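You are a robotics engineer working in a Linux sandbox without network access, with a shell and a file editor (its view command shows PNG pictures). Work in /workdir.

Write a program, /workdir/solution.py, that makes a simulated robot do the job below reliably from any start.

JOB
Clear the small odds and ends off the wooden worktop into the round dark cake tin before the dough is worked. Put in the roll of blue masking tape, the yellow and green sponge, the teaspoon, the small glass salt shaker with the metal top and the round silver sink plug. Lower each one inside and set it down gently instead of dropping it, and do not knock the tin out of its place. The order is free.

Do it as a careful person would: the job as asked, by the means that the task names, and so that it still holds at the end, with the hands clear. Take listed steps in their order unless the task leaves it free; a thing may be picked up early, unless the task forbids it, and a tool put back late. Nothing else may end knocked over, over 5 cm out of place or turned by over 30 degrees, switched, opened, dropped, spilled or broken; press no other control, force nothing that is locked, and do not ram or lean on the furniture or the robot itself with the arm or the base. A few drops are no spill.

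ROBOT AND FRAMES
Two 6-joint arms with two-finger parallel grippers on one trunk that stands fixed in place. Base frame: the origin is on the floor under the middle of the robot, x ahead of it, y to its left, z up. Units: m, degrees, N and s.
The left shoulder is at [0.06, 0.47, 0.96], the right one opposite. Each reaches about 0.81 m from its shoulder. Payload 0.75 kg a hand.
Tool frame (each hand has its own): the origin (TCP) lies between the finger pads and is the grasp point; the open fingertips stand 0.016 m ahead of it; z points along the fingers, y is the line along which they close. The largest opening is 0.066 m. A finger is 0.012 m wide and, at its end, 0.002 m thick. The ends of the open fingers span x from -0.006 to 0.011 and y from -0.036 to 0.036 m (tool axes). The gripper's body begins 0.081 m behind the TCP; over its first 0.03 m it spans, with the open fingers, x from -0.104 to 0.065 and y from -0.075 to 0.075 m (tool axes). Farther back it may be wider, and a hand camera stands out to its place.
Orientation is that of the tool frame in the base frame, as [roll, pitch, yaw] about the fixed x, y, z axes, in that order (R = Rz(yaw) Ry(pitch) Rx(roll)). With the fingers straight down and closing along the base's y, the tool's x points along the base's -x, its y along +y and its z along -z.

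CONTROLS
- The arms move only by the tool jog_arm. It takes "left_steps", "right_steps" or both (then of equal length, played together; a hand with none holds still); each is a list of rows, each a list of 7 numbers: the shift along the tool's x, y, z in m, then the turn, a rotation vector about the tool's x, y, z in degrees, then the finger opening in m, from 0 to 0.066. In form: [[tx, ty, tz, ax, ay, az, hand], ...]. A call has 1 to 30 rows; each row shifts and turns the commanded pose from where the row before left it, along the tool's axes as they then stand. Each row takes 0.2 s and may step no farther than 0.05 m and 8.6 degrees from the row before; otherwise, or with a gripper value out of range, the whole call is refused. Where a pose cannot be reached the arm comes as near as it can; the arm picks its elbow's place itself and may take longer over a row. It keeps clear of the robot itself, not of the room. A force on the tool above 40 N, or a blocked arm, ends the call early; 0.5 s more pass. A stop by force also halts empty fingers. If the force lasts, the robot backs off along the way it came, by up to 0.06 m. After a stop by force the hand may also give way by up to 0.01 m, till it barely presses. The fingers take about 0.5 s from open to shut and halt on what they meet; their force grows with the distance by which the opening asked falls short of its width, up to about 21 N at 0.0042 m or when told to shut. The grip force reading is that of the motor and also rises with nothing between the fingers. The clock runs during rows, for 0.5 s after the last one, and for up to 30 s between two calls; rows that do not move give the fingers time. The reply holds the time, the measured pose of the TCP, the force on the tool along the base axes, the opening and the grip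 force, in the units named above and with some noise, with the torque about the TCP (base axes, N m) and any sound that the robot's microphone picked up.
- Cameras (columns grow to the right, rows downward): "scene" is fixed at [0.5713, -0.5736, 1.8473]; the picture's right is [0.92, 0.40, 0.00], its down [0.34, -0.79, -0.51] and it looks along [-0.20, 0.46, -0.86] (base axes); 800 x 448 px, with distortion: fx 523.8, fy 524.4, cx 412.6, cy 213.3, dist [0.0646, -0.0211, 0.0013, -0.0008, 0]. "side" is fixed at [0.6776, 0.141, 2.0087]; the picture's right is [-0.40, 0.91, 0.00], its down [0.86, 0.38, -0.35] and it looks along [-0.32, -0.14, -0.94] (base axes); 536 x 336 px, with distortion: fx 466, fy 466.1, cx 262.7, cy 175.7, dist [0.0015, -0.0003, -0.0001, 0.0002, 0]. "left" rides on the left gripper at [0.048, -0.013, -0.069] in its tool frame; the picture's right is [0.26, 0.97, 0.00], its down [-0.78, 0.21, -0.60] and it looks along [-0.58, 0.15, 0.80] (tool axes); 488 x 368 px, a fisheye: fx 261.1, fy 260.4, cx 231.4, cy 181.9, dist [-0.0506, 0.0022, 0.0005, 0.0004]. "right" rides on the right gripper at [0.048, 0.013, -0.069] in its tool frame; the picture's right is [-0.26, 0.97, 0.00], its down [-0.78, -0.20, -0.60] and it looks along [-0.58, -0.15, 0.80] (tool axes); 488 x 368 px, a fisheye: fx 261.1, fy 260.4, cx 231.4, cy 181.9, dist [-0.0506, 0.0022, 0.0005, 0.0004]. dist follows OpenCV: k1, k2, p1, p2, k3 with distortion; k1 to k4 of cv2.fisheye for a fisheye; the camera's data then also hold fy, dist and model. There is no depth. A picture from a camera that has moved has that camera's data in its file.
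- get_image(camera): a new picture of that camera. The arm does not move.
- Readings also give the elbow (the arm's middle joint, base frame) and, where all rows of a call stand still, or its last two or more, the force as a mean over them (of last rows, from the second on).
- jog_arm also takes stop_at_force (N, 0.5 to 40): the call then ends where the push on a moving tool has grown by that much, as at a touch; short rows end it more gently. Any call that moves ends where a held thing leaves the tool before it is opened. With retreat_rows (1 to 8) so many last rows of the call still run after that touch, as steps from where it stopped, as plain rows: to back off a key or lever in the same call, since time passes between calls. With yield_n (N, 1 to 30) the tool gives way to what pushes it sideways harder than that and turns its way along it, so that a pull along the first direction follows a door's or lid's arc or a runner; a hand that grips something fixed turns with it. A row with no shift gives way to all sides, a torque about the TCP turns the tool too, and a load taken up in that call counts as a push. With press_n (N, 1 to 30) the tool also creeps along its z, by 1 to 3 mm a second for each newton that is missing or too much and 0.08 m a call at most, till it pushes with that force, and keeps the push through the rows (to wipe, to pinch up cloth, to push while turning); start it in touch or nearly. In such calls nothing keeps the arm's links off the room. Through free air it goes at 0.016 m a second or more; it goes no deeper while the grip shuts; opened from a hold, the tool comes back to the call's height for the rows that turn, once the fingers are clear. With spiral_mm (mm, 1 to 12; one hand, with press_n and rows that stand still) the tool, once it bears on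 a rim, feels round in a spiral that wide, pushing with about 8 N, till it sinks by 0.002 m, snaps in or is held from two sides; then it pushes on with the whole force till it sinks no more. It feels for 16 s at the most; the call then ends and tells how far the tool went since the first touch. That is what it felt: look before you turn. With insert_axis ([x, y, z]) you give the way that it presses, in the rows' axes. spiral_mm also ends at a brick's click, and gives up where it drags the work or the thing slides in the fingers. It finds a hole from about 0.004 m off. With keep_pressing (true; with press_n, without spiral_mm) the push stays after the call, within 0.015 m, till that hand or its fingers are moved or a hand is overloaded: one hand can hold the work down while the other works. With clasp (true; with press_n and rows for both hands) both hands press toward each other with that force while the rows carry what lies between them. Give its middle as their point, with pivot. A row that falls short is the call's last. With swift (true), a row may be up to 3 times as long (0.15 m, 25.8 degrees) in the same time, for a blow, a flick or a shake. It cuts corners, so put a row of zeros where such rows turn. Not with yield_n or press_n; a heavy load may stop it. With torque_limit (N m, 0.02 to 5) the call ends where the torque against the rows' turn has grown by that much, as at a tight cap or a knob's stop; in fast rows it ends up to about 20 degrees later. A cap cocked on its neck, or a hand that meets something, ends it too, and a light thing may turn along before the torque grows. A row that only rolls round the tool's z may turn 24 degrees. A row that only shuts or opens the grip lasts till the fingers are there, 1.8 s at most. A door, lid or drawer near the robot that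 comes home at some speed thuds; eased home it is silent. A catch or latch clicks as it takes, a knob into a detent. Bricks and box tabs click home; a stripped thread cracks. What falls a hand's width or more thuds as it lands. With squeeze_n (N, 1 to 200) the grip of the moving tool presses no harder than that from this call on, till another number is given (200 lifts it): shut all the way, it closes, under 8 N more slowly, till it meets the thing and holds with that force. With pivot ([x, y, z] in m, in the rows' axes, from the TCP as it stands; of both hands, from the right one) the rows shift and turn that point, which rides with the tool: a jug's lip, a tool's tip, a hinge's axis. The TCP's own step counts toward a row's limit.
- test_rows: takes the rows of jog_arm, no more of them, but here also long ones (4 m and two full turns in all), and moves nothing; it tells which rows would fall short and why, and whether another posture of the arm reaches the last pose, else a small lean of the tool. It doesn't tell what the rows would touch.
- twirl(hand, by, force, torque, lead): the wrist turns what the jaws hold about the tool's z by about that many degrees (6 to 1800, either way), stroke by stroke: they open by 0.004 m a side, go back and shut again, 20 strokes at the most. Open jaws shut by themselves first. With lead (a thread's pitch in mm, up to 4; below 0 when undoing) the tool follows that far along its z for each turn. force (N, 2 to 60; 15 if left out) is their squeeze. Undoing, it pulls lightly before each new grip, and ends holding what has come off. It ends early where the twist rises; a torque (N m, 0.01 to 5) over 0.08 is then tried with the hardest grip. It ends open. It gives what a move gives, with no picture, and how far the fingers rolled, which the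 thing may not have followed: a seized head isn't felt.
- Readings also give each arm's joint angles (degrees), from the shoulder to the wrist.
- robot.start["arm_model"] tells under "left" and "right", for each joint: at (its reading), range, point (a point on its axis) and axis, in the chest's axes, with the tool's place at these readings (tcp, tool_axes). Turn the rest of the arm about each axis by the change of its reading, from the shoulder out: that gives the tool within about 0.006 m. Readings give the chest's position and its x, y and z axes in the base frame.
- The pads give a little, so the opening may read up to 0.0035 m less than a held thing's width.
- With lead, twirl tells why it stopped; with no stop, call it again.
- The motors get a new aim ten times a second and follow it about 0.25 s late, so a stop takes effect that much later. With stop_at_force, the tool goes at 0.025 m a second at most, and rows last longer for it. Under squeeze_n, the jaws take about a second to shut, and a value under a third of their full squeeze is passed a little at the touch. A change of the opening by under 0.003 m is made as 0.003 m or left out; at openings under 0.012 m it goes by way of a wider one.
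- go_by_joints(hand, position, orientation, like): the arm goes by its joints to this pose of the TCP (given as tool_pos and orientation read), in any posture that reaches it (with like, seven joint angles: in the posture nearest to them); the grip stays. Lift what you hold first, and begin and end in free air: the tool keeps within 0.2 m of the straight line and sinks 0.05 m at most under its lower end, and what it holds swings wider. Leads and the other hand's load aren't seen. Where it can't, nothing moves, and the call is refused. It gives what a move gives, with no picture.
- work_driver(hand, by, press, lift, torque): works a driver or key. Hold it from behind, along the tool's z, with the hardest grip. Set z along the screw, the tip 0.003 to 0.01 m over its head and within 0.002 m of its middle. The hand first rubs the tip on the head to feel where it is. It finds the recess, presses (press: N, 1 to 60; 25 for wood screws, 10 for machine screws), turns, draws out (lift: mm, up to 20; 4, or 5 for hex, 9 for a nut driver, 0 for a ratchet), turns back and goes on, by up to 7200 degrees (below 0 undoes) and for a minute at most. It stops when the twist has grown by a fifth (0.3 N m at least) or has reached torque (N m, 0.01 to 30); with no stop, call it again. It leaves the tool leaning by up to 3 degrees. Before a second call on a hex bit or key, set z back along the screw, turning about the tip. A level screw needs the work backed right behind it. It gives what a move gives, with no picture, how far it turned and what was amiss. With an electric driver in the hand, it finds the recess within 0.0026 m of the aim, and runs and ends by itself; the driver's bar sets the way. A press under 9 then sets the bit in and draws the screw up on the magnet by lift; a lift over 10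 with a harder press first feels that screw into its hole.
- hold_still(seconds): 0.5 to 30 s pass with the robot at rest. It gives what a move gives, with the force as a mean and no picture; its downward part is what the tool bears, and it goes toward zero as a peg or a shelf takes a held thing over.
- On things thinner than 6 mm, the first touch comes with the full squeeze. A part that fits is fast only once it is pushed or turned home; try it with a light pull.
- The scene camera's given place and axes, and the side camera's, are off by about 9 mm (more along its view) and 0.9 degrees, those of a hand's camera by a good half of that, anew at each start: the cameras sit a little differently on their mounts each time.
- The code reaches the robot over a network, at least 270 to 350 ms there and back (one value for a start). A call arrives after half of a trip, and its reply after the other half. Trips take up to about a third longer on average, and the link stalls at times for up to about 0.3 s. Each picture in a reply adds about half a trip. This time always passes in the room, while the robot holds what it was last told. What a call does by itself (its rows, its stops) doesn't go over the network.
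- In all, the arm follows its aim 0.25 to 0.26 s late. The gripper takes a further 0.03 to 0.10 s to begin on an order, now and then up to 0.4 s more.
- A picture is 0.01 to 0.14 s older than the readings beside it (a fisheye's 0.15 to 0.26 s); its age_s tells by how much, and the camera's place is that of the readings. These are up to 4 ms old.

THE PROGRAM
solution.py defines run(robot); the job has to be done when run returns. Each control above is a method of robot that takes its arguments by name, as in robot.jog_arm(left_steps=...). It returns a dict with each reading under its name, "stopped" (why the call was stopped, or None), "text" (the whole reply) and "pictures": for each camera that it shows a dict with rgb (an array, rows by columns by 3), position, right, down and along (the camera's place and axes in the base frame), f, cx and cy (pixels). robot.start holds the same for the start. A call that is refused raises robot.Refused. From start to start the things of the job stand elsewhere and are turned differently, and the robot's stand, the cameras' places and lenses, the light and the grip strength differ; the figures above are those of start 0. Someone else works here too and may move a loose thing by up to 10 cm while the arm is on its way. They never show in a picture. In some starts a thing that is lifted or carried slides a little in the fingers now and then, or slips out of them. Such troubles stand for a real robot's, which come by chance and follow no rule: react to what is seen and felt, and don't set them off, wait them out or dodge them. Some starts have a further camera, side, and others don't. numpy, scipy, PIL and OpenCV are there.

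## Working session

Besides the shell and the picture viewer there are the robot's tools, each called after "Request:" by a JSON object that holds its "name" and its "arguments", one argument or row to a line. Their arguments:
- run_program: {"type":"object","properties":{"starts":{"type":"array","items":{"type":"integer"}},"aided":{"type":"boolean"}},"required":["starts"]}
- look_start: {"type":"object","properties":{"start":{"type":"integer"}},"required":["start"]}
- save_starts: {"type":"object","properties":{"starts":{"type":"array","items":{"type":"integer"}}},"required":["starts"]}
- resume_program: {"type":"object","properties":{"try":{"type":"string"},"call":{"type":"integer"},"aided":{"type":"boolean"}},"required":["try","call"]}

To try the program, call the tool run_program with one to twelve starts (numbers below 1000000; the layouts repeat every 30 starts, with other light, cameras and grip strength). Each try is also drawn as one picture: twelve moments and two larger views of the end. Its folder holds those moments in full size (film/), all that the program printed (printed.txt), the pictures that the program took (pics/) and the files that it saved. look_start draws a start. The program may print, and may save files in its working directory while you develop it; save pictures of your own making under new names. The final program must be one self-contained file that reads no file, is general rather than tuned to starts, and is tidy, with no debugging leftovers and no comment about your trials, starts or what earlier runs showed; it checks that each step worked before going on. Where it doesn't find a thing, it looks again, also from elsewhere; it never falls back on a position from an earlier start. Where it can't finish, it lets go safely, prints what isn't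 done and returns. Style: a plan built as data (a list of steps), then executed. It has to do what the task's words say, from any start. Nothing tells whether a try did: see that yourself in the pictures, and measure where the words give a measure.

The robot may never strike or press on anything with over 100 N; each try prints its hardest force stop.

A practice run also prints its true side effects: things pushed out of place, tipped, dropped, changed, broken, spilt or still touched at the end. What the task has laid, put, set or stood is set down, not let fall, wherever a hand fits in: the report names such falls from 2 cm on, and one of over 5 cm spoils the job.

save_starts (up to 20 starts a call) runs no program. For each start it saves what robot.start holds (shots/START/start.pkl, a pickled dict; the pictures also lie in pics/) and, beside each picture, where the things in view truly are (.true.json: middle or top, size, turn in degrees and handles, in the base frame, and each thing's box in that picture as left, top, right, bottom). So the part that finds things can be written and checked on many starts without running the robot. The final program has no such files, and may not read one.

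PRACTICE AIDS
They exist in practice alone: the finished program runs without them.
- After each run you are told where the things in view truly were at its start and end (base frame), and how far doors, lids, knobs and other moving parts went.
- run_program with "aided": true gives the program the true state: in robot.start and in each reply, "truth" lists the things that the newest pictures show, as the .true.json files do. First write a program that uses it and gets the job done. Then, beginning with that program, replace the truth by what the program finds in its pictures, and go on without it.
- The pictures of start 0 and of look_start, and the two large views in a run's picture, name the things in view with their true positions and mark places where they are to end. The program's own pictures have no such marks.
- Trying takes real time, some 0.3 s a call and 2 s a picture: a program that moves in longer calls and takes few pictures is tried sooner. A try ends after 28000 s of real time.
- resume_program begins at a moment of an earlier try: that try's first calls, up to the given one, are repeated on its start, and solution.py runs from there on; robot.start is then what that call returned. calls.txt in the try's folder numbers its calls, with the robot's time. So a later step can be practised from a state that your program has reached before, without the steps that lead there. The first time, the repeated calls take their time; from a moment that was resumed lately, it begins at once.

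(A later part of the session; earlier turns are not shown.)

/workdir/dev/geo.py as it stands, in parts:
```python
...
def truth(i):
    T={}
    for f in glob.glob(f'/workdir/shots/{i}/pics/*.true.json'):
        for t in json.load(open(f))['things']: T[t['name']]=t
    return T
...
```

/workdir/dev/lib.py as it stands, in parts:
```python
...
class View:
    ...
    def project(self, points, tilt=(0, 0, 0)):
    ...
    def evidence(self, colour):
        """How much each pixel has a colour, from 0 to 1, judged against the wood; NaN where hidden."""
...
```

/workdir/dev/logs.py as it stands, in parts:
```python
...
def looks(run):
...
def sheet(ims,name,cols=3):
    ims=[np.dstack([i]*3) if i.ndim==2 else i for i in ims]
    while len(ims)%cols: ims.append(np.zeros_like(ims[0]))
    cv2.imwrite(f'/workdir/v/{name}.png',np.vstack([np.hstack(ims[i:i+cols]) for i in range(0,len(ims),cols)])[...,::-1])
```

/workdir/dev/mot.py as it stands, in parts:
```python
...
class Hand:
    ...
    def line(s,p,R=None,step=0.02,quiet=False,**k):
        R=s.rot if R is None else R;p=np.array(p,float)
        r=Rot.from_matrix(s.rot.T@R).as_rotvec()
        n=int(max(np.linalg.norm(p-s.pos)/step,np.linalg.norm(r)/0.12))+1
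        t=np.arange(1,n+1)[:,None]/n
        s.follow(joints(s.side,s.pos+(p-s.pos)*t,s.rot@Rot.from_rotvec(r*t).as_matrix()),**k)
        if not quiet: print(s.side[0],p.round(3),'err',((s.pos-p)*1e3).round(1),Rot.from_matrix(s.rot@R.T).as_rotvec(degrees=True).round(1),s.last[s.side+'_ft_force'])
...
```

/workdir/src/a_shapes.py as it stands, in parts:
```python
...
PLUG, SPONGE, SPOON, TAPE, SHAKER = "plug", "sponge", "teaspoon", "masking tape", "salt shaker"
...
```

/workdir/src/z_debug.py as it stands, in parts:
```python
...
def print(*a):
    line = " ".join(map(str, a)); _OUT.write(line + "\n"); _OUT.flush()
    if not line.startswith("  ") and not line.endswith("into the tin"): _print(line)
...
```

Request:
{"name": "run_program", "arguments": {
  "starts": [104,101,100,74,60,87,88,89,64,80,86,72],
  "aided": true
}}

```text
start 104: the program ran to its end; ended at 677 s after 274 calls; force stops 0; side effects: none; picture: runs/018_start104/film.png
truly, at the start (base frame, m): masking tape middle [0.399, 0.407, 0.912], turned 13.0 degrees; cake tin middle [0.455, -0.106, 0.937], turned -2.0 degrees; sponge middle [0.54, -0.29, 0.916]; teaspoon middle [0.504, 0.157, 0.907], turned -171.0 degrees; salt shaker middle [0.384, 0.107, 0.944], turned 2.0 degrees; plug middle [0.45, -0.335, 0.913], turned 67.0 degrees
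truly, at the end (base frame, m): masking tape middle [0.455, -0.073, 0.951], turned 16.0 degrees; cake tin middle [0.455, -0.106, 0.937], turned -2.0 degrees; sponge middle [0.448, -0.077, 0.92]; teaspoon middle [0.451, -0.083, 0.938], turned 135.0 degrees; salt shaker middle [0.435, -0.164, 0.948], turned -29.0 degrees; plug middle [0.497, -0.139, 0.917], turned 101.0 degrees; salt mill middle [0.5, -0.53, 0.99], turned -90.0 degrees; kitchen scale middle [0.445, 0.81, 0.909], turned -90.0 degrees
truly, parts that move: kitchen scale tare button slides from 0 (shut) to 2 (open) mm: -0 at the start, -0 to -0 on the way, -0 at the end; top tool unit drawer slides from 0 (shut) to 475 (open) mm: 0 at the start, 0 to 0 on the way, 0 at the end
   !! 97s stopped in row 5 (right hand): the held thing left the tool; the commanded pose is now the []
Setback: the load has left the right hand
teaspoon: left hand, to a handier place
salt shaker: right hand, to a handier place
masking tape: left hand, to a handier place
All five things are in the tin.
cpu 112 robot 677.0

start 101: the program ran to its end; ended at 1836 s after 678 calls; force stops 0; side effects: salt shaker was dropped, not set down; picture: runs/018_start101/film.png
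truly, at the start (base frame, m): masking tape middle [0.426, 0.303, 0.912], turned 4.0 degrees; cake tin middle [0.374, -0.078, 0.937], turned -178.0 degrees; sponge middle [0.444, -0.477, 0.916]; teaspoon middle [0.476, 0.108, 0.907], turned -19.0 degrees; salt shaker middle [0.39, 0.205, 0.944], turned 176.0 degrees; plug middle [0.415, -0.323, 0.913], turned 156.0 degrees
truly, at the end (base frame, m): masking tape middle [0.364, -0.094, 0.947], turned -30.0 degrees; cake tin middle [0.374, -0.078, 0.937], turned -178.0 degrees; sponge middle [0.356, -0.117, 0.92]; teaspoon middle [0.332, -0.09, 0.936], turned -53.0 degrees; salt shaker middle [0.444, 0.118, 0.919], turned -36.0 degrees; plug middle [0.424, -0.066, 0.917], turned 168.0 degrees; salt mill middle [0.45, -0.58, 0.99], turned -90.0 degrees; kitchen scale tare button middle [0.309, 0.705, 0.919], slid to -0.0 (shut 0.0, open 0.002); kitchen scale middle [0.395, 0.76, 0.909], turned -90.0 degrees
truly, parts that move: kitchen scale tare button slides from 0 (shut) to 2 (open) mm: -0 at the start, -0 to -0 on the way, -0 at the end; top tool unit drawer slides from 0 (shut) to 475 (open) mm: 0 at the start, 0 to 0 on the way, 0 at the end
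   !! 288s stopped in row 11 (left hand): the held thing left the tool; the commanded pose is now the []
Setback: the load has left the left hand
Setback: the salt shaker is not where it was
Setback: the salt shaker is not where it was
Setback: the salt shaker is not where it was
Setback: the salt shaker is not where it was
Setback: the salt shaker is not where it was
Setback: the salt shaker is not where it was
Setback: the salt shaker is not where it was
Setback: the salt shaker is not where it was
Not done: salt shaker
cpu 622 robot 1835.8

start 100: the program ran to its end; ended at 617 s after 244 calls; force stops 0; side effects: none; picture: runs/018_start100/film.png
truly, at the start (base frame, m): masking tape middle [0.377, 0.376, 0.912], turned -140.0 degrees; cake tin middle [0.433, -0.09, 0.937], turned -90.0 degrees; sponge middle [0.43, -0.284, 0.916]; teaspoon middle [0.407, 0.043, 0.907], turned 179.0 degrees; salt shaker middle [0.311, 0.238, 0.944], turned -21.0 degrees; plug middle [0.305, -0.402, 0.913], turned 68.0 degrees
truly, at the end (base frame, m): masking tape middle [0.431, -0.115, 0.95], turned 131.0 degrees; cake tin middle [0.436, -0.096, 0.937], turned -91.0 degrees; sponge middle [0.413, -0.128, 0.92]; teaspoon middle [0.43, -0.122, 0.937], turned 161.0 degrees; salt shaker middle [0.427, -0.041, 0.948], turned 8.0 degrees; plug middle [0.487, -0.088, 0.917], turned 83.0 degrees; salt mill middle [0.45, -0.58, 0.99], turned -90.0 degrees; kitchen scale tare button middle [0.309, 0.705, 0.919], slid to -0.0 (shut 0.0, open 0.002); kitchen scale middle [0.395, 0.76, 0.909], turned -90.0 degrees
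truly, parts that move: kitchen scale tare button slides from 0 (shut) to 2 (open) mm: -0 at the start, -0 to -0 on the way, -0 at the end; right pantry cupboard door turns from 0 (shut) to 108 (open) degrees: 0 at the start, 0 to 0 on the way, 0 at the end; left pantry cupboard door turns from 0 (shut) to 108 (open) degrees: 0 at the start, 0 to 0 on the way, 0 at the end; top tool unit drawer slides from 0 (shut) to 475 (open) mm: 0 at the start, 0 to 0 on the way, 0 at the end
teaspoon: left hand, to a handier place
Setback: the left hand ended 34 mm short (held up)
teaspoon: left hand, to a handier place
masking tape: left hand, to a handier place
All five things are in the tin.
cpu 121 robot 616.5

start 74: the program ran to its end; ended at 549 s after 222 calls; force stops 0; side effects: none; picture: runs/018_start74/film.png
truly, at the start (base frame, m): masking tape middle [0.399, 0.407, 0.912], turned 13.0 degrees; cake tin middle [0.455, -0.106, 0.937], turned -2.0 degrees; sponge middle [0.54, -0.29, 0.916]; teaspoon middle [0.504, 0.157, 0.907], turned -171.0 degrees; salt shaker middle [0.384, 0.107, 0.944], turned 2.0 degrees; plug middle [0.45, -0.335, 0.913], turned 67.0 degrees
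truly, at the end (base frame, m): masking tape middle [0.455, -0.078, 0.948], turned 27.0 degrees; cake tin middle [0.455, -0.106, 0.937], turned -2.0 degrees; sponge middle [0.431, -0.073, 0.92]; teaspoon middle [0.452, -0.085, 0.935], turned 123.0 degrees; salt shaker middle [0.455, -0.163, 0.948], turned 34.0 degrees; plug middle [0.505, -0.117, 0.917], turned 87.0 degrees; salt mill middle [0.5, -0.53, 0.99], turned -90.0 degrees; kitchen scale tare button middle [0.359, 0.755, 0.919], slid to -0.0 (shut 0.0, open 0.002); kitchen scale middle [0.445, 0.81, 0.909], turned -90.0 degrees
truly, parts that move: kitchen scale tare button slides from 0 (shut) to 2 (open) mm: -0 at the start, -0 to -0 on the way, -0 at the end; top tool unit drawer slides from 0 (shut) to 475 (open) mm: 0 at the start, 0 to 0 on the way, 0 at the end
teaspoon: left hand, to a handier place
teaspoon: left hand, to a handier place
teaspoon: left hand, to a handier place
masking tape: left hand, to a handier place
All five things are in the tin.
cpu 104 robot 548.9

start 60: the program ran to its end; ended at 599 s after 253 calls; force stops 0; side effects: none; picture: runs/018_start60/film.png
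truly, at the start (base frame, m): masking tape middle [0.379, 0.399, 0.912], turned -143.0 degrees; cake tin middle [0.483, 0.01, 0.937], turned -90.0 degrees; sponge middle [0.483, -0.344, 0.916]; teaspoon middle [0.527, 0.19, 0.907], turned 39.0 degrees; salt shaker middle [0.38, 0.205, 0.944], turned -164.0 degrees; plug middle [0.455, -0.182, 0.913], turned -117.0 degrees; salt mill middle [0.5, -0.48, 0.99], turned -90.0 degrees
truly, at the end (base frame, m): masking tape middle [0.489, 0.052, 0.953], turned -167.0 degrees; cake tin middle [0.478, 0.014, 0.937], turned -88.0 degrees; sponge middle [0.496, 0.046, 0.92]; teaspoon middle [0.474, 0.044, 0.938], turned 2.0 degrees; salt shaker middle [0.43, -0.014, 0.948], turned 169.0 degrees; plug middle [0.505, -0.041, 0.917], turned -124.0 degrees; salt mill middle [0.5, -0.48, 0.99], turned -90.0 degrees; kitchen scale tare button middle [0.359, 0.805, 0.919], slid to -0.0 (shut 0.0, open 0.002)
truly, parts that move: kitchen scale tare button slides from 0 (shut) to 2 (open) mm: -0 at the start, -0 to -0 on the way, -0 at the end; top tool unit drawer slides from 0 (shut) to 475 (open) mm: 0 at the start, 0 to 0 on the way, 0 at the end
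plug: right hand, to a handier place
teaspoon: left hand, to a handier place
   !! 356s stopped in row 5 (left hand): the held thing left the tool; the commanded pose is now the  []
Setback: the load has left the left hand
All five things are in the tin.
cpu 106 robot 599.1

start 87: the program ran to its end; ended at 671 s after 268 calls; force stops 0; side effects: none; picture: runs/018_start87/film.png
truly, at the start (base frame, m): masking tape middle [0.396, 0.456, 0.912], turned 102.0 degrees; cake tin middle [0.483, 0.01, 0.937], turned -90.0 degrees; sponge middle [0.52, -0.176, 0.916]; teaspoon middle [0.514, 0.221, 0.907], turned 109.0 degrees; salt shaker middle [0.363, 0.252, 0.944], turned 131.0 degrees; plug middle [0.426, -0.322, 0.913], turned 108.0 degrees; salt mill middle [0.5, -0.48, 0.99], turned -90.0 degrees
truly, at the end (base frame, m): masking tape middle [0.491, 0.043, 0.952], turned 77.0 degrees; cake tin middle [0.482, 0.01, 0.937], turned -90.0 degrees; sponge middle [0.49, 0.041, 0.92]; teaspoon middle [0.495, 0.038, 0.938], turned 147.0 degrees; salt shaker middle [0.453, -0.043, 0.948], turned 116.0 degrees; plug middle [0.53, -0.03, 0.917], turned 88.0 degrees; salt mill middle [0.5, -0.48, 0.99], turned -90.0 degrees; kitchen scale tare button middle [0.359, 0.805, 0.919], slid to -0.0 (shut 0.0, open 0.002)
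truly, parts that move: kitchen scale tare button slides from 0 (shut) to 2 (open) mm: -0 at the start, -0 to -0 on the way, -0 at the end; right pantry cupboard door turns from 0 (shut) to 108 (open) degrees: 0 at the start, 0 to 0 on the way, 0 at the end; left pantry cupboard door turns from 0 (shut) to 108 (open) degrees: 0 at the start, 0 to 0 on the way, 0 at the end; top tool unit drawer slides from 0 (shut) to 475 (open) mm: 0 at the start, 0 to 0 on the way, 0 at the end; second tool unit drawer slides from 0 (shut) to 475 (open) mm: 0 at the start, 0 to 0 on the way, 0 at the end
plug: right hand, to a handier place
   !! 160s stopped in row 7 (left hand): the held thing left the tool; the commanded pose is now the  []
Setback: the load has left the left hand
   !! 401s stopped in row 6 (left hand): the held thing left the tool; the commanded pose is now the  []
Setback: the load has left the left hand
All five things are in the tin.
cpu 121 robot 668.9

start 88: the program ran to its end; ended at 462 s after 186 calls; force stops 0; side effects: none; picture: runs/018_start88/film.png
truly, at the start (base frame, m): masking tape middle [0.384, 0.438, 0.912], turned 16.0 degrees; cake tin middle [0.378, 0.05, 0.937], turned -160.0 degrees; sponge middle [0.471, -0.16, 0.916]; teaspoon middle [0.427, 0.298, 0.907], turned 41.0 degrees; salt shaker middle [0.315, 0.267, 0.944], turned -148.0 degrees; plug middle [0.433, -0.267, 0.913], turned 146.0 degrees; salt mill middle [0.45, -0.48, 0.99], turned -90.0 degrees
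truly, at the end (base frame, m): masking tape middle [0.399, 0.07, 0.95], turned -28.0 degrees; cake tin middle [0.378, 0.05, 0.937], turned -160.0 degrees; sponge middle [0.41, 0.071, 0.92]; teaspoon middle [0.401, 0.077, 0.937], turned -28.0 degrees; salt shaker middle [0.357, -0.011, 0.948], turned -178.0 degrees; plug middle [0.329, 0.063, 0.917], turned -169.0 degrees; salt mill middle [0.45, -0.48, 0.99], turned -90.0 degrees; kitchen scale tare button middle [0.309, 0.805, 0.919], slid to -0.0 (shut 0.0, open 0.002)
truly, parts that move: kitchen scale tare button slides from 0 (shut) to 2 (open) mm: -0 at the start, -0 to -0 on the way, -0 at the end; right pantry cupboard door turns from 0 (shut) to 108 (open) degrees: 0 at the start, 0 to 0 on the way, 0 at the end; left pantry cupboard door turns from 0 (shut) to 108 (open) degrees: 0 at the start, 0 to 0 on the way, 0 at the end; top tool unit drawer slides from 0 (shut) to 475 (open) mm: 0 at the start, 0 to 0 on the way, 0 at the end
All five things are in the tin.
cpu 101 robot 462.2

start 89: the program ran to its end; ended at 473 s after 196 calls; force stops 0; side effects: none; picture: runs/018_start89/film.png
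truly, at the start (base frame, m): masking tape middle [0.438, 0.499, 0.912], turned 49.0 degrees; cake tin middle [0.373, 0.058, 0.937], turned 77.0 degrees; sponge middle [0.391, -0.34, 0.916]; teaspoon middle [0.471, 0.254, 0.907], turned 161.0 degrees; salt shaker middle [0.376, 0.363, 0.944], turned -79.0 degrees; plug middle [0.346, -0.234, 0.913], turned 58.0 degrees; salt mill middle [0.45, -0.48, 0.99], turned -90.0 degrees
truly, at the end (base frame, m): masking tape middle [0.386, 0.095, 0.951], turned -1.0 degrees; cake tin middle [0.371, 0.058, 0.937], turned 77.0 degrees; sponge middle [0.372, 0.094, 0.92]; teaspoon middle [0.385, 0.086, 0.937], turned 140.0 degrees; salt shaker middle [0.314, 0.025, 0.948], turned -140.0 degrees; plug middle [0.389, 0.002, 0.917], turned 58.0 degrees; salt mill middle [0.45, -0.48, 0.99], turned -90.0 degrees; kitchen scale tare button middle [0.309, 0.805, 0.919], slid to -0.0 (shut 0.0, open 0.002); kitchen scale middle [0.395, 0.86, 0.909], turned -90.0 degrees
truly, parts that move: kitchen scale tare button slides from 0 (shut) to 2 (open) mm: -0 at the start, -0 to -0 on the way, -0 at the end; top tool unit drawer slides from 0 (shut) to 475 (open) mm: 0 at the start, 0 to 0 on the way, 0 at the end; right pantry cupboard door turns from 0 (shut) to 108 (open) degrees: 0 at the start, 0 to 0 on the way, 0 at the end; left pantry cupboard door turns from 0 (shut) to 108 (open) degrees: 0 at the start, 0 to 0 on the way, 0 at the end; second tool unit drawer slides from 0 (shut) to 475 (open) mm: 0 at the start, 0 to 0 on the way, 0 at the end
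plug: right hand, to a handier place
All five things are in the tin.
cpu 102 robot 472.9

start 64: the program ran to its end; ended at 495 s after 197 calls; force stops 0; side effects: none; picture: runs/018_start64/film.png
truly, at the start (base frame, m): masking tape middle [0.427, 0.397, 0.912], turned -32.0 degrees; cake tin middle [0.436, -0.014, 0.937], turned 104.0 degrees; sponge middle [0.515, -0.328, 0.916]; teaspoon middle [0.557, 0.303, 0.907], turned 71.0 degrees; salt shaker middle [0.464, 0.274, 0.944], turned -29.0 degrees; plug middle [0.368, -0.201, 0.913], turned -93.0 degrees; salt mill middle [0.5, -0.53, 0.99], turned -90.0 degrees
truly, at the end (base frame, m): masking tape middle [0.467, -0.014, 0.95], turned -59.0 degrees; cake tin middle [0.44, -0.021, 0.937], turned 106.0 degrees; sponge middle [0.471, 0.002, 0.92]; teaspoon middle [0.469, -0.013, 0.937], turned 103.0 degrees; salt shaker middle [0.382, -0.004, 0.948], turned -54.0 degrees; plug middle [0.437, -0.077, 0.917], turned -76.0 degrees; salt mill middle [0.5, -0.53, 0.99], turned -90.0 degrees; kitchen scale tare button middle [0.359, 0.755, 0.919], slid to -0.0 (shut 0.0, open 0.002); kitchen scale middle [0.445, 0.81, 0.909], turned -90.0 degrees
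truly, parts that move: kitchen scale tare button slides from 0 (shut) to 2 (open) mm: -0 at the start, -0 to -0 on the way, -0 at the end; top tool unit drawer slides from 0 (shut) to 475 (open) mm: 0 at the start, 0 to 0 on the way, 0 at the end
All five things are in the tin.
cpu 125 robot 494.5

start 80: the program ran to its end; ended at 509 s after 206 calls; force stops 0; side effects: none; picture: runs/018_start80/film.png
truly, at the start (base frame, m): masking tape middle [0.409, 0.276, 0.912], turned 151.0 degrees; cake tin middle [0.41, -0.139, 0.937], turned 174.0 degrees; sponge middle [0.434, -0.438, 0.916]; teaspoon middle [0.439, 0.039, 0.907], turned 23.0 degrees; salt shaker middle [0.331, 0.133, 0.944], turned -144.0 degrees; plug middle [0.312, -0.325, 0.913], turned -63.0 degrees; kitchen scale tare button middle [0.309, 0.705, 0.919], slid to -0.0 (shut 0.0, open 0.002); kitchen scale middle [0.395, 0.76, 0.909], turned -90.0 degrees
truly, at the end (base frame, m): masking tape middle [0.379, -0.139, 0.952], turned -147.0 degrees; cake tin middle [0.41, -0.139, 0.937], turned 174.0 degrees; sponge middle [0.376, -0.129, 0.92]; teaspoon middle [0.382, -0.144, 0.938], turned 89.0 degrees; salt shaker middle [0.47, -0.118, 0.948], turned 172.0 degrees; plug middle [0.442, -0.18, 0.917], turned -64.0 degrees; salt mill middle [0.45, -0.58, 0.99], turned -90.0 degrees; kitchen scale tare button middle [0.309, 0.705, 0.919], slid to -0.0 (shut 0.0, open 0.002); kitchen scale middle [0.395, 0.76, 0.909], turned -90.0 degrees
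truly, parts that move: kitchen scale tare button slides from 0 (shut) to 2 (open) mm: -0 at the start, -0 to -0 on the way, -0 at the end; right pantry cupboard door turns from 0 (shut) to 108 (open) degrees: 0 at the start, 0 to 0 on the way, 0 at the end; left pantry cupboard door turns from 0 (shut) to 108 (open) degrees: 0 at the start, 0 to 0 on the way, 0 at the end; top tool unit drawer slides from 0 (shut) to 475 (open) mm: 0 at the start, 0 to 0 on the way, 0 at the end
masking tape: left hand, to a handier place
All five things are in the tin.
cpu 127 robot 508.8

start 86: the program ran to its end; ended at 911 s after 348 calls; force stops 0; side effects: none; picture: runs/018_start86/film.png
truly, at the start (base frame, m): masking tape middle [0.389, 0.314, 0.912], turned 146.0 degrees; cake tin middle [0.38, -0.142, 0.937], turned -97.0 degrees; sponge middle [0.452, -0.482, 0.916]; teaspoon middle [0.459, 0.067, 0.907], turned -87.0 degrees; salt shaker middle [0.385, 0.166, 0.944], turned 88.0 degrees; plug middle [0.478, -0.361, 0.913], turned -142.0 degrees; kitchen scale tare button middle [0.309, 0.705, 0.919], slid to -0.0 (shut 0.0, open 0.002); kitchen scale middle [0.395, 0.76, 0.909], turned -90.0 degrees; salt mill middle [0.45, -0.58, 0.99], turned -90.0 degrees
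truly, at the end (base frame, m): masking tape middle [0.378, -0.122, 0.956], turned 123.0 degrees; cake tin middle [0.373, -0.137, 0.937], turned -94.0 degrees; sponge middle [0.392, -0.104, 0.92]; teaspoon middle [0.38, -0.109, 0.94], turned -20.0 degrees; salt shaker middle [0.313, -0.161, 0.948], turned 164.0 degrees; plug middle [0.383, -0.186, 0.917], turned -109.0 degrees; salt mill middle [0.45, -0.58, 0.99], turned -90.0 degrees; kitchen scale tare button middle [0.309, 0.705, 0.919], slid to -0.0 (shut 0.0, open 0.002); kitchen scale middle [0.395, 0.76, 0.909], turned -90.0 degrees
truly, parts that move: kitchen scale tare button slides from 0 (shut) to 2 (open) mm: -0 at the start, -0 to -0 on the way, -0 at the end; top tool unit drawer slides from 0 (shut) to 475 (open) mm: 0 at the start, 0 to 0 on the way, 0 at the end; left pantry cupboard door turns from 0 (shut) to 108 (open) degrees: 0 at the start, 0 to 0 on the way, 0 at the end; second tool unit drawer slides from 0 (shut) to 475 (open) mm: 0 at the start, 0 to 0 on the way, 0 at the end
teaspoon: left hand, to a handier place
   !! 237s stopped in row 7 (left hand): the held thing left the tool; the commanded pose is now the  []
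Setback: the load has left the left hand
teaspoon: left hand, to a handier place
Setback: the load has left the left hand
teaspoon: left hand, to a handier place
teaspoon: left hand, to a handier place
teaspoon: left hand, to a handier place
salt shaker: left hand, to a handier place
All five things are in the tin.
cpu 221 robot 909.2

start 72: the program ran to its end; ended at 544 s after 217 calls; force stops 0; side effects: none; picture: runs/018_start72/film.png
truly, at the start (base frame, m): masking tape middle [0.44, 0.416, 0.912], turned -65.0 degrees; cake tin middle [0.376, -0.079, 0.937], turned -70.0 degrees; sponge middle [0.471, -0.31, 0.916]; teaspoon middle [0.423, 0.154, 0.907], turned 77.0 degrees; salt shaker middle [0.312, 0.241, 0.944], turned -121.0 degrees; plug middle [0.319, -0.312, 0.913], turned 47.0 degrees
truly, at the end (base frame, m): masking tape middle [0.36, -0.071, 0.951], turned -155.0 degrees; cake tin middle [0.372, -0.077, 0.937], turned -69.0 degrees; sponge middle [0.349, -0.042, 0.92]; teaspoon middle [0.38, -0.057, 0.94], turned 152.0 degrees; salt shaker middle [0.346, -0.144, 0.948], turned -170.0 degrees; plug middle [0.424, -0.082, 0.917], turned 64.0 degrees; salt mill middle [0.45, -0.53, 0.99], turned -90.0 degrees; kitchen scale tare button middle [0.309, 0.755, 0.919], slid to -0.0 (shut 0.0, open 0.002); kitchen scale middle [0.395, 0.81, 0.909], turned -90.0 degrees
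truly, parts that move: kitchen scale tare button slides from 0 (shut) to 2 (open) mm: -0 at the start, -0 to -0 on the way, -0 at the end; right pantry cupboard door turns from 0 (shut) to 108 (open) degrees: 0 at the start, 0 to 0 on the way, 0 at the end
salt shaker: left hand, to a handier place
   !! 308s stopped in row 7 (left hand): the held thing left the tool; the commanded pose is now the  []
Setback: the load has left the left hand
All five things are in the tin.
cpu 114 robot 543.4
```

```bash
cd /workdir/runs; n=$(grep -n 'left the tool' 018_start101/full.txt | head -1 | cut -d: -f1); sed -n "$((n-12)),$((n+4))p" 018_start101/full.txt | cut -c1-330; echo; for f in 01[3-8]_*/full.txt; do grep -B8 'load has left' $f | awk -v f=${f%/*} '/: (left|right) hand,/{n=$0} /^      \[/{l[++i]=$0} /load has left/{print f, substr(l[i-2],7,50), "|", substr(l[i-1],7,46), (l[i-1] ~ /left the tool/ ? "LT":""), "|", substr(l[i],7,46)}'; done
```

```text
      [269s l 30r  [0.4001, 0.1676, 1.0728] w65.9 g0.1 F[14.7, -11.9, 5.6]  ]
      [272s l 9r  [0.3902, 0.2143, 1.0736] w65.9 g0.0 F[13.8, -10.4, 5.5]  ]
   sight True shaker [2 4] z-3.3 [-0.7 -3.  -0. ] q0.92
   nb shaker [2 4] z-3.3
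      [275s l 7r  [0.3895, 0.2109, 1.0131] w65.9 g0.1 F[2.4, -1.8, 6.7]  ]
   refine True shaker [-1  3] z-1.8 [-1.2 -1.6 -0. ] q0.83
   nb shaker [-1  3] z-1.8
      [277s l 2r  [0.3888, 0.2099, 1.012] w56.2 g0.0 F[-2.7, 1.7, 2.5]  ]
      [280s l 11r  [0.3869, 0.212, 0.9691] w56.2 g0.1 F[1.9, -0.5, 6.7]  ]
      [282s l 3r  [0.3866, 0.2116, 0.9683] w44.1 g0.0 F[2.5, -1.2, 5.8]  ]
      [283s l 2r {'squeeze_n': 200} [0.3866, 0.2117, 0.9681] w35.1 g32.6 F[-3.8, 2.8, 2.9]  ]
      [285s l 5r  [0.385, 0.2138, 0.9954] w35.1 g33.1 F[-0.5, -0.9, -11.0]  ]
      [288s l 17r  [0.3832, 0.0569, 1.07] w0.0 g24.2 F[3.5, -4.3, 3.0] stopped in row 11 (left hand): the held thing left the tool; the commanded pose is now the measured one ]
      [290s l 2r  [0.3831, 0.0569, 1.07] w0.0 g24.7 F[3.2, -4.2, 2.8]  ]
Setback: the load has left the left hand
      [292s l 5r  [0.3831, 0.057, 1.0698] w12.1 g0.0 F[4.0, -4.0, 2.3]  ]
      [294s l 8r  [0.3709, 0.0712, 1.1529] w12.1 g0.0 F[-0.2, 0.4, -9.3]  ]

014_start0 [755s l 5r  [0.3287, 0.3643, 0.9508] w18.8 g20.7 F | [759s l 26r  [0.415, 0.2467, 1.0235] w0.0 g15. LT | [760s l 2r  [0.415, 0.2468, 1.0234] w0.0 g15.0
014_start0 [1036s l 2r {'squeeze_n': 200} [0.367, 0.279, 0.92 | [1038s l 5r  [0.3678, 0.2802, 0.9503] w0.0 g16 LT | [1039s l 2r  [0.3679, 0.2802, 0.9503] w0.0 g16
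014_start11 [440s l 2r {'squeeze_n': 200} [0.3827, 0.2772, 0.9 | [442s l 5r  [0.3827, 0.2779, 0.9469] w0.0 g24. LT | [443s l 2r  [0.3827, 0.2779, 0.9469] w0.0 g25.
014_start11 [623s l 2r {'squeeze_n': 200} [0.3705, 0.2822, 0.9 | [626s l 5r  [0.3695, 0.2823, 0.9446] w0.0 g26. LT | [627s l 2r  [0.3694, 0.2824, 0.9444] w0.0 g25.
014_start12 [440s l 2r {'squeeze_n': 200} [0.4235, 0.4544, 0.9 | [442s l 5r  [0.4222, 0.4533, 0.9562] w0.0 g23. LT | [444s l 2r  [0.4221, 0.4533, 0.9562] w0.0 g22.
014_start20 [571s l 5r  [0.4031, 0.3199, 0.9478] w19.1 g31.1 F | [574s l 27r  [0.4633, 0.1588, 1.0099] w0.0 g23 LT | [576s l 2r  [0.4633, 0.1588, 1.01] w0.0 g23.9 
014_start27 [225s r 2r {'squeeze_n': 200} [0.4178, -0.3213, 0. | [228s r 5r  [0.4187, -0.3209, 0.9592] w0.0 g25 LT | [229s r 2r  [0.4188, -0.3209, 0.9593] w0.0 g25
014_start27 [664s l 5r  [0.3607, 0.2502, 1.0012] w32.3 g31.7 F | [667s l 21r  [0.4038, 0.1945, 1.0401] w0.0 g22 LT | [668s l 2r  [0.4038, 0.1944, 1.0401] w0.0 g22.
015_start11 [232s l 5r  [0.4773, 0.1139, 0.9458] w4.5 g33.5 F[ | [234s l 19r  [0.4773, 0.1144, 1.0126] w0.0 g25 LT | [236s l 2r  [0.4773, 0.1144, 1.0125] w0.0 g26.
015_start11 [311s l 2r {'squeeze_n': 200} [0.458, 0.1181, 0.91 | [314s l 5r  [0.4578, 0.1172, 0.949] w0.0 g25.2 LT | [315s l 2r  [0.4578, 0.1173, 0.9489] w0.0 g25.
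015_start24 [347s l 5r  [0.3135, 0.2615, 1.0017] w32.5 g32.4 F | [351s l 25r  [0.3763, 0.174, 1.0568] w0.0 g25. LT | [352s l 2r  [0.3763, 0.1741, 1.0568] w0.0 g25.
015_start44 [212s l 2r {'squeeze_n': 200} [0.5087, 0.1582, 0.9 | [214s l 5r  [0.5071, 0.1578, 0.9532] w0.0 g26. LT | [216s l 2r  [0.5075, 0.1582, 0.9532] w0.0 g26.
015_start44 [468s l 5r  [0.3806, 0.4559, 0.943] w21.1 g33.1 F[ | [471s l 30r  [0.4384, 0.4004, 0.9778] w0.0 g23 LT | [472s l 2r  [0.4384, 0.4004, 0.9777] w0.0 g23.
016_start15 [298s l 5r  [0.2911, 0.248, 1.0073] w32.6 g26.4 F[ | [300s l 25r  [0.31, 0.2232, 1.0289] w0.0 g20.2 LT | [302s l 2r  [0.31, 0.2232, 1.0289] w0.0 g20.9 
016_start23 [210s l 5r  [0.4601, 0.1693, 0.9473] w5.0 g32.8 F[ | [213s l 30r  [0.4607, 0.1688, 1.0111] w0.0 g25 LT | [214s l 2r  [0.4606, 0.1688, 1.0109] w0.0 g25.
016_start37 [324s l 2r {'squeeze_n': 200} [0.2806, 0.4101, 0.9 | [326s l 5r  [0.2807, 0.4092, 0.9531] w0.0 g20. LT | [328s l 2r  [0.2807, 0.4092, 0.9532] w0.0 g20.
018_start101 [285s l 5r  [0.385, 0.2138, 0.9954] w35.1 g33.1 F[ | [288s l 17r  [0.3832, 0.0569, 1.07] w0.0 g24.2 LT | [290s l 2r  [0.3831, 0.0569, 1.07] w0.0 g24.7 
018_start104 [95s r 2r {'squeeze_n': 200} [0.4444, -0.3364, 0.9 | [97s r 5r  [0.4435, -0.3369, 0.9548] w0.0 g20. LT | [99s r 2r  [0.4435, -0.3368, 0.9547] w0.0 g20.
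018_start60 [354s l 2r {'squeeze_n': 200} [0.5074, 0.2643, 0.9 | [356s l 5r  [0.5076, 0.2644, 0.9514] w0.0 g25. LT | [358s l 2r  [0.5076, 0.2644, 0.9512] w0.0 g26.
018_start72 [306s l 5r  [0.3076, 0.2356, 1.0024] w35.0 g23.1 F | [308s l 12r  [0.3241, 0.1188, 1.0152] w0.0 g17 LT | [310s l 2r  [0.3241, 0.1188, 1.0153] w0.0 g17.
018_start86 [234s l 5r  [0.4589, 0.0587, 0.9532] w4.6 g32.7 F[ | [237s l 30r  [0.4562, 0.0607, 1.0502] w0.0 g24 LT | [238s l 2r  [0.4562, 0.0607, 1.0502] w0.0 g24.
018_start86 [318s l 4r  [0.478, 0.1563, 0.9167] w11.0 g2.8 F[3 | [319s l 2r {'squeeze_n': 200} [0.478, 0.1565,   | [321s l 5r  [0.4793, 0.1563, 0.9483] w0.0 g15.
018_start87 [158s l 5r  [0.3876, 0.14, 0.9549] w18.7 g32.9 F[1 | [160s l 21r  [0.3919, 0.1334, 1.0298] w0.0 g26 LT | [162s l 2r  [0.3916, 0.1336, 1.0296] w0.0 g25.
018_start87 [399s l 5r  [0.5088, 0.229, 0.945] w5.0 g32.8 F[0. | [401s l 30r  [0.5096, 0.2284, 1.0421] w0.0 g24 LT | [403s l 2r  [0.5096, 0.2285, 1.042] w0.0 g23.8
```

```bash
cd /workdir/runs; for f in 018_*/full.txt; do grep -v '^      \[' $f | awk -v f=${f%/*} '/^   step/{s=$0} /: (left|right) hand,/{n=$0} /lowered/{l=$0} /TIN MOVED/{split(s,a," from"); print f, $0, "|", n, a[1], l} /load has left/{split(s,a," from"); print f, "SLIP", n, a[1]}'; done | cut -c1-220
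```

```text
018_start100    TIN MOVED [ 3. -6.  0.] | teaspoon: left hand, to a handier place    step lean -15 hold [-0.012, 0.0, 0.01, 0.0, 0.33] room 15/35   lowered -3.0 True xy [1. 1.]
018_start101 SLIP salt shaker: left hand, into the tin    step lean -20 hold [0.0, 0.0, 0.069, 0.0, 0.0] room 39/13
018_start104 SLIP plug: right hand, into the tin    step lean -15 hold [0.0, 0.0, 0.021, 0.0, 0.0] room 41/18
018_start60 SLIP teaspoon: left hand, into the tin    step lean -30 hold [-0.012, 0.0, 0.01, 3.142, 0.0] room 41/18
018_start60    TIN MOVED [-4.  4.  1.] | masking tape: left hand, into the tin    step lean -30 hold [0.0, 0.047, 0.016, 0.0, 0.0] room 49/13   lowered -0.3 True xy [-1. -1.]
018_start64    TIN MOVED [ 1. -3.  0.] | plug: right hand, into the tin    step lean -10 hold [0.0, 0.0, 0.021, 0.0, 0.0] room 40/8   lowered -0.2 True xy [-0.  1.]
018_start64    TIN MOVED [ 3. -4.  0.] | sponge: right hand, into the tin    step lean -20 hold [0.033, 0.019, 0.02, 0.785, 0.0] room 40/13   lowered -4.0 False xy [0. 0.]
018_start72 SLIP salt shaker: left hand, to a handier place    step lean -10 hold [0.0, 0.0, 0.069, 0.0, 0.0] room 52/38
018_start72    TIN MOVED [-4.  2.  0.] | masking tape: left hand, into the tin    step lean -30 hold [0.0, 0.047, 0.016, 0.0, 0.0] room 49/12   lowered -0.3 True xy [ 1. -1.]
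018_start86 SLIP teaspoon: left hand, to a handier place    step lean 20 hold [-0.012, 0.0, 0.01, 0.0, 0.0] room 31/27
018_start86 SLIP teaspoon: left hand, to a handier place    step lean 0 hold [-0.012, 0.0, 0.01, 0.0, 0.0] room 22/41
018_start86    TIN MOVED [-6.  5.  0.] | masking tape: left hand, into the tin    step lean -40 hold [0.0, 0.047, 0.016, 0.0, 0.0] room 25/10   lowered +3.6 True xy [-1. -1.]
018_start87 SLIP plug: left hand, into the tin    step lean 45 hold [0.0, 0.0, 0.021, 0.0, 0.0] room 34/15
018_start87 SLIP teaspoon: left hand, into the tin    step lean -30 hold [-0.012, 0.0, 0.01, 0.0, 0.0] room 32/22
018_start89    TIN MOVED [-2.  0.  0.] | sponge: right hand, into the tin    step lean -25 hold [0.033, 0.019, 0.02, 0.785, 0.0] room 54/10   lowered -2.7 False xy [1. 1.]
```

```bash
cd /workdir/dev; cat > s11.py <<'EOF'
from logs import *
L=looks('018_start101')
V=[]
for i,v in enumerate(L):
    t=v.truth.get(SHAKER)
    if t and t['centre'][2]<.93 and v.load is None and v.width>.06:
        c=np.array(t['centre']);p=v.project(c[None],v.tilt)[0]
        if 30<p[0]<458 and 20<p[1]<340 and not v.hidden[int(p[1]),int(p[0])] and np.linalg.norm(c-v.origin)<.45:
            if all(np.linalg.norm(w.origin-v.origin)>.015 for w in V): v.i=i;v.maps={};V.append(v)
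print(len(V),V[0].truth[SHAKER],V[-1].truth[SHAKER])
pickle.dump(V,open('fallen_views.pkl','wb'))
ims=[]
for v in V[:16]:
    c=v.project(np.array(v.truth[SHAKER]['centre'])[None],v.tilt)[0]
    x=int(np.clip(c[0]-80,0,488-160));y=int(np.clip(c[1]-80,0,368-160))
    a=v.picture['rgb'][y:y+160,x:x+160].copy()
    e=(np.nan_to_num(v.evidence('metal'))*255).astype(np.uint8)[y:y+160,x:x+160]
    im=np.hstack([a,np.dstack([e]*3)]);im=cv2.resize(im,None,fx=1.4,fy=1.4)
    cv2.putText(im,f"{v.i} {v.side} {v.origin.round(2)}",(3,14),0,.45,(255,0,0),1)
    ims.append(im)
sheet(ims,'s4',4)
EOF
python s11.py
```

```text
16 {'name': 'salt shaker', 'centre': [0.444, 0.118, 0.919], 'size': [0.042, 0.042, 0.088], 'yaw': -36.0, 'tilt': 93, 'foot_top_z': [0.893, 0.945]} {'name': 'salt shaker', 'centre': [0.444, 0.118, 0.919], 'size': [0.042, 0.042, 0.088], 'yaw': -36.0, 'tilt': 93, 'foot_top_z': [0.893, 0.945]}
```

View /workdir/v/s4.png

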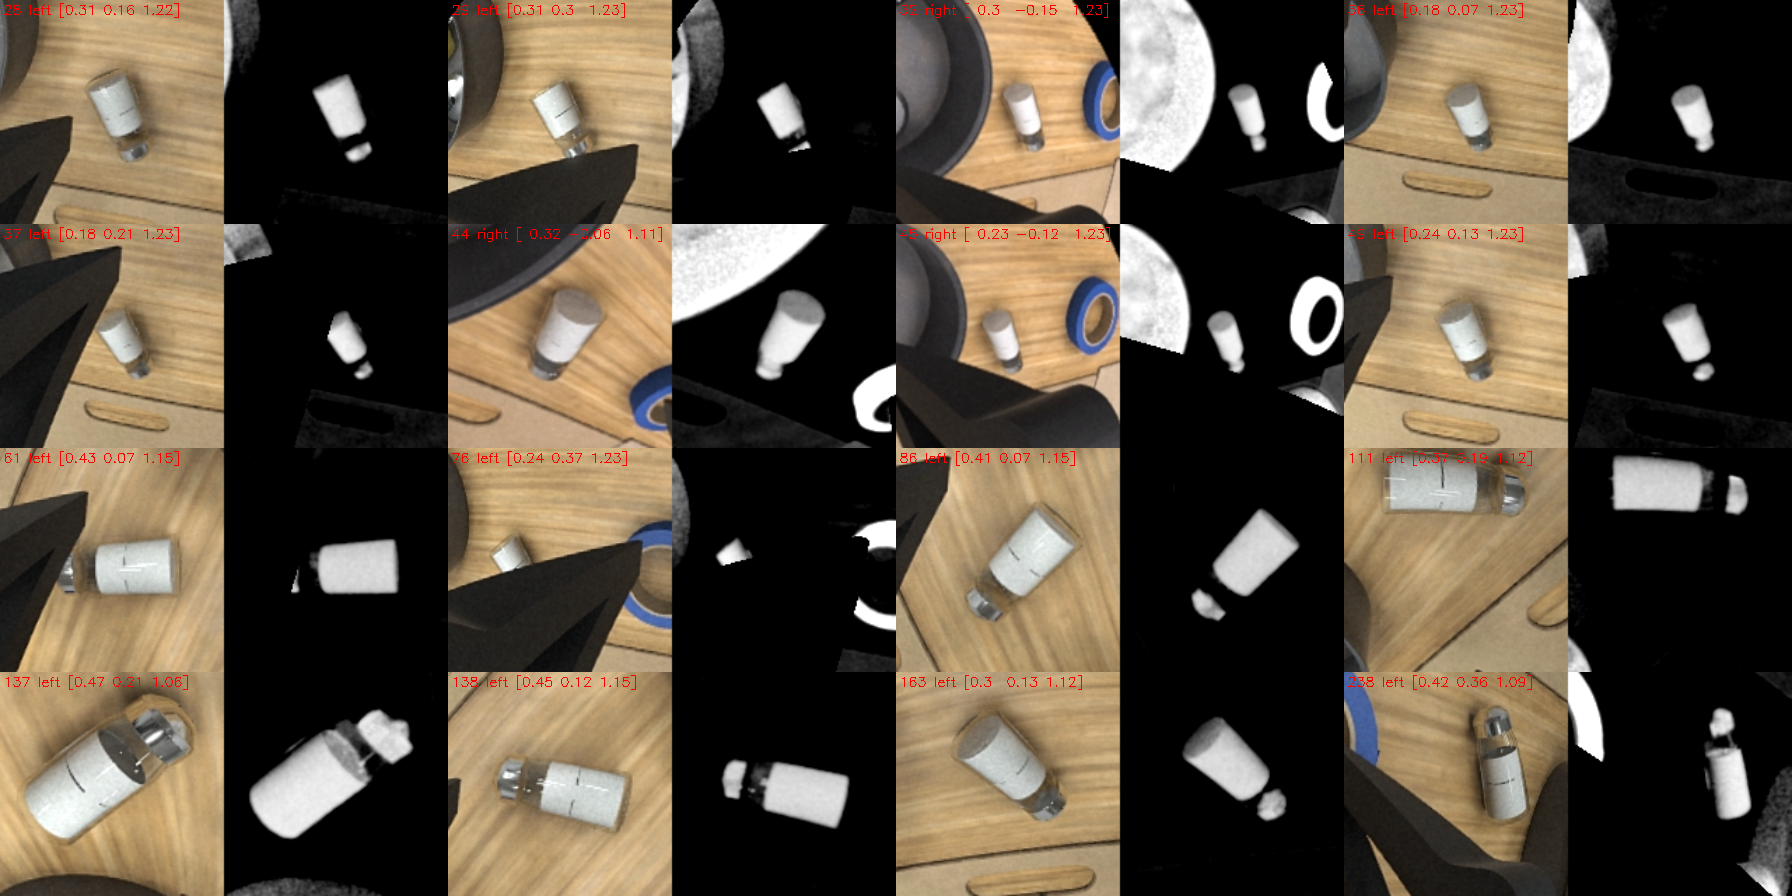

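```bash
cd /workdir/runs/017_start104; python - <<'EOF'
import cv2,glob,numpy as np
fs=sorted(glob.glob('film/*'))[3:]
ims=[]
for f in fs:
    a=cv2.resize(cv2.imread(f)[120:250,200:350],None,fx=2.4,fy=2.4,interpolation=cv2.INTER_CUBIC)
    cv2.line(a,(0,259),(360,259),(0,255,0),1);cv2.line(a,(65,0),(65,312),(0,255,0),1)
    cv2.putText(a,f[5:],(5,15),0,.5,(0,255,0),1);ims.append(a)
ims.append(0*a)
cv2.imwrite('/workdir/v/a.png',np.vstack([np.hstack(ims[i:i+5]) for i in (0,5)]))
EOF
```

```text
(no output)
```

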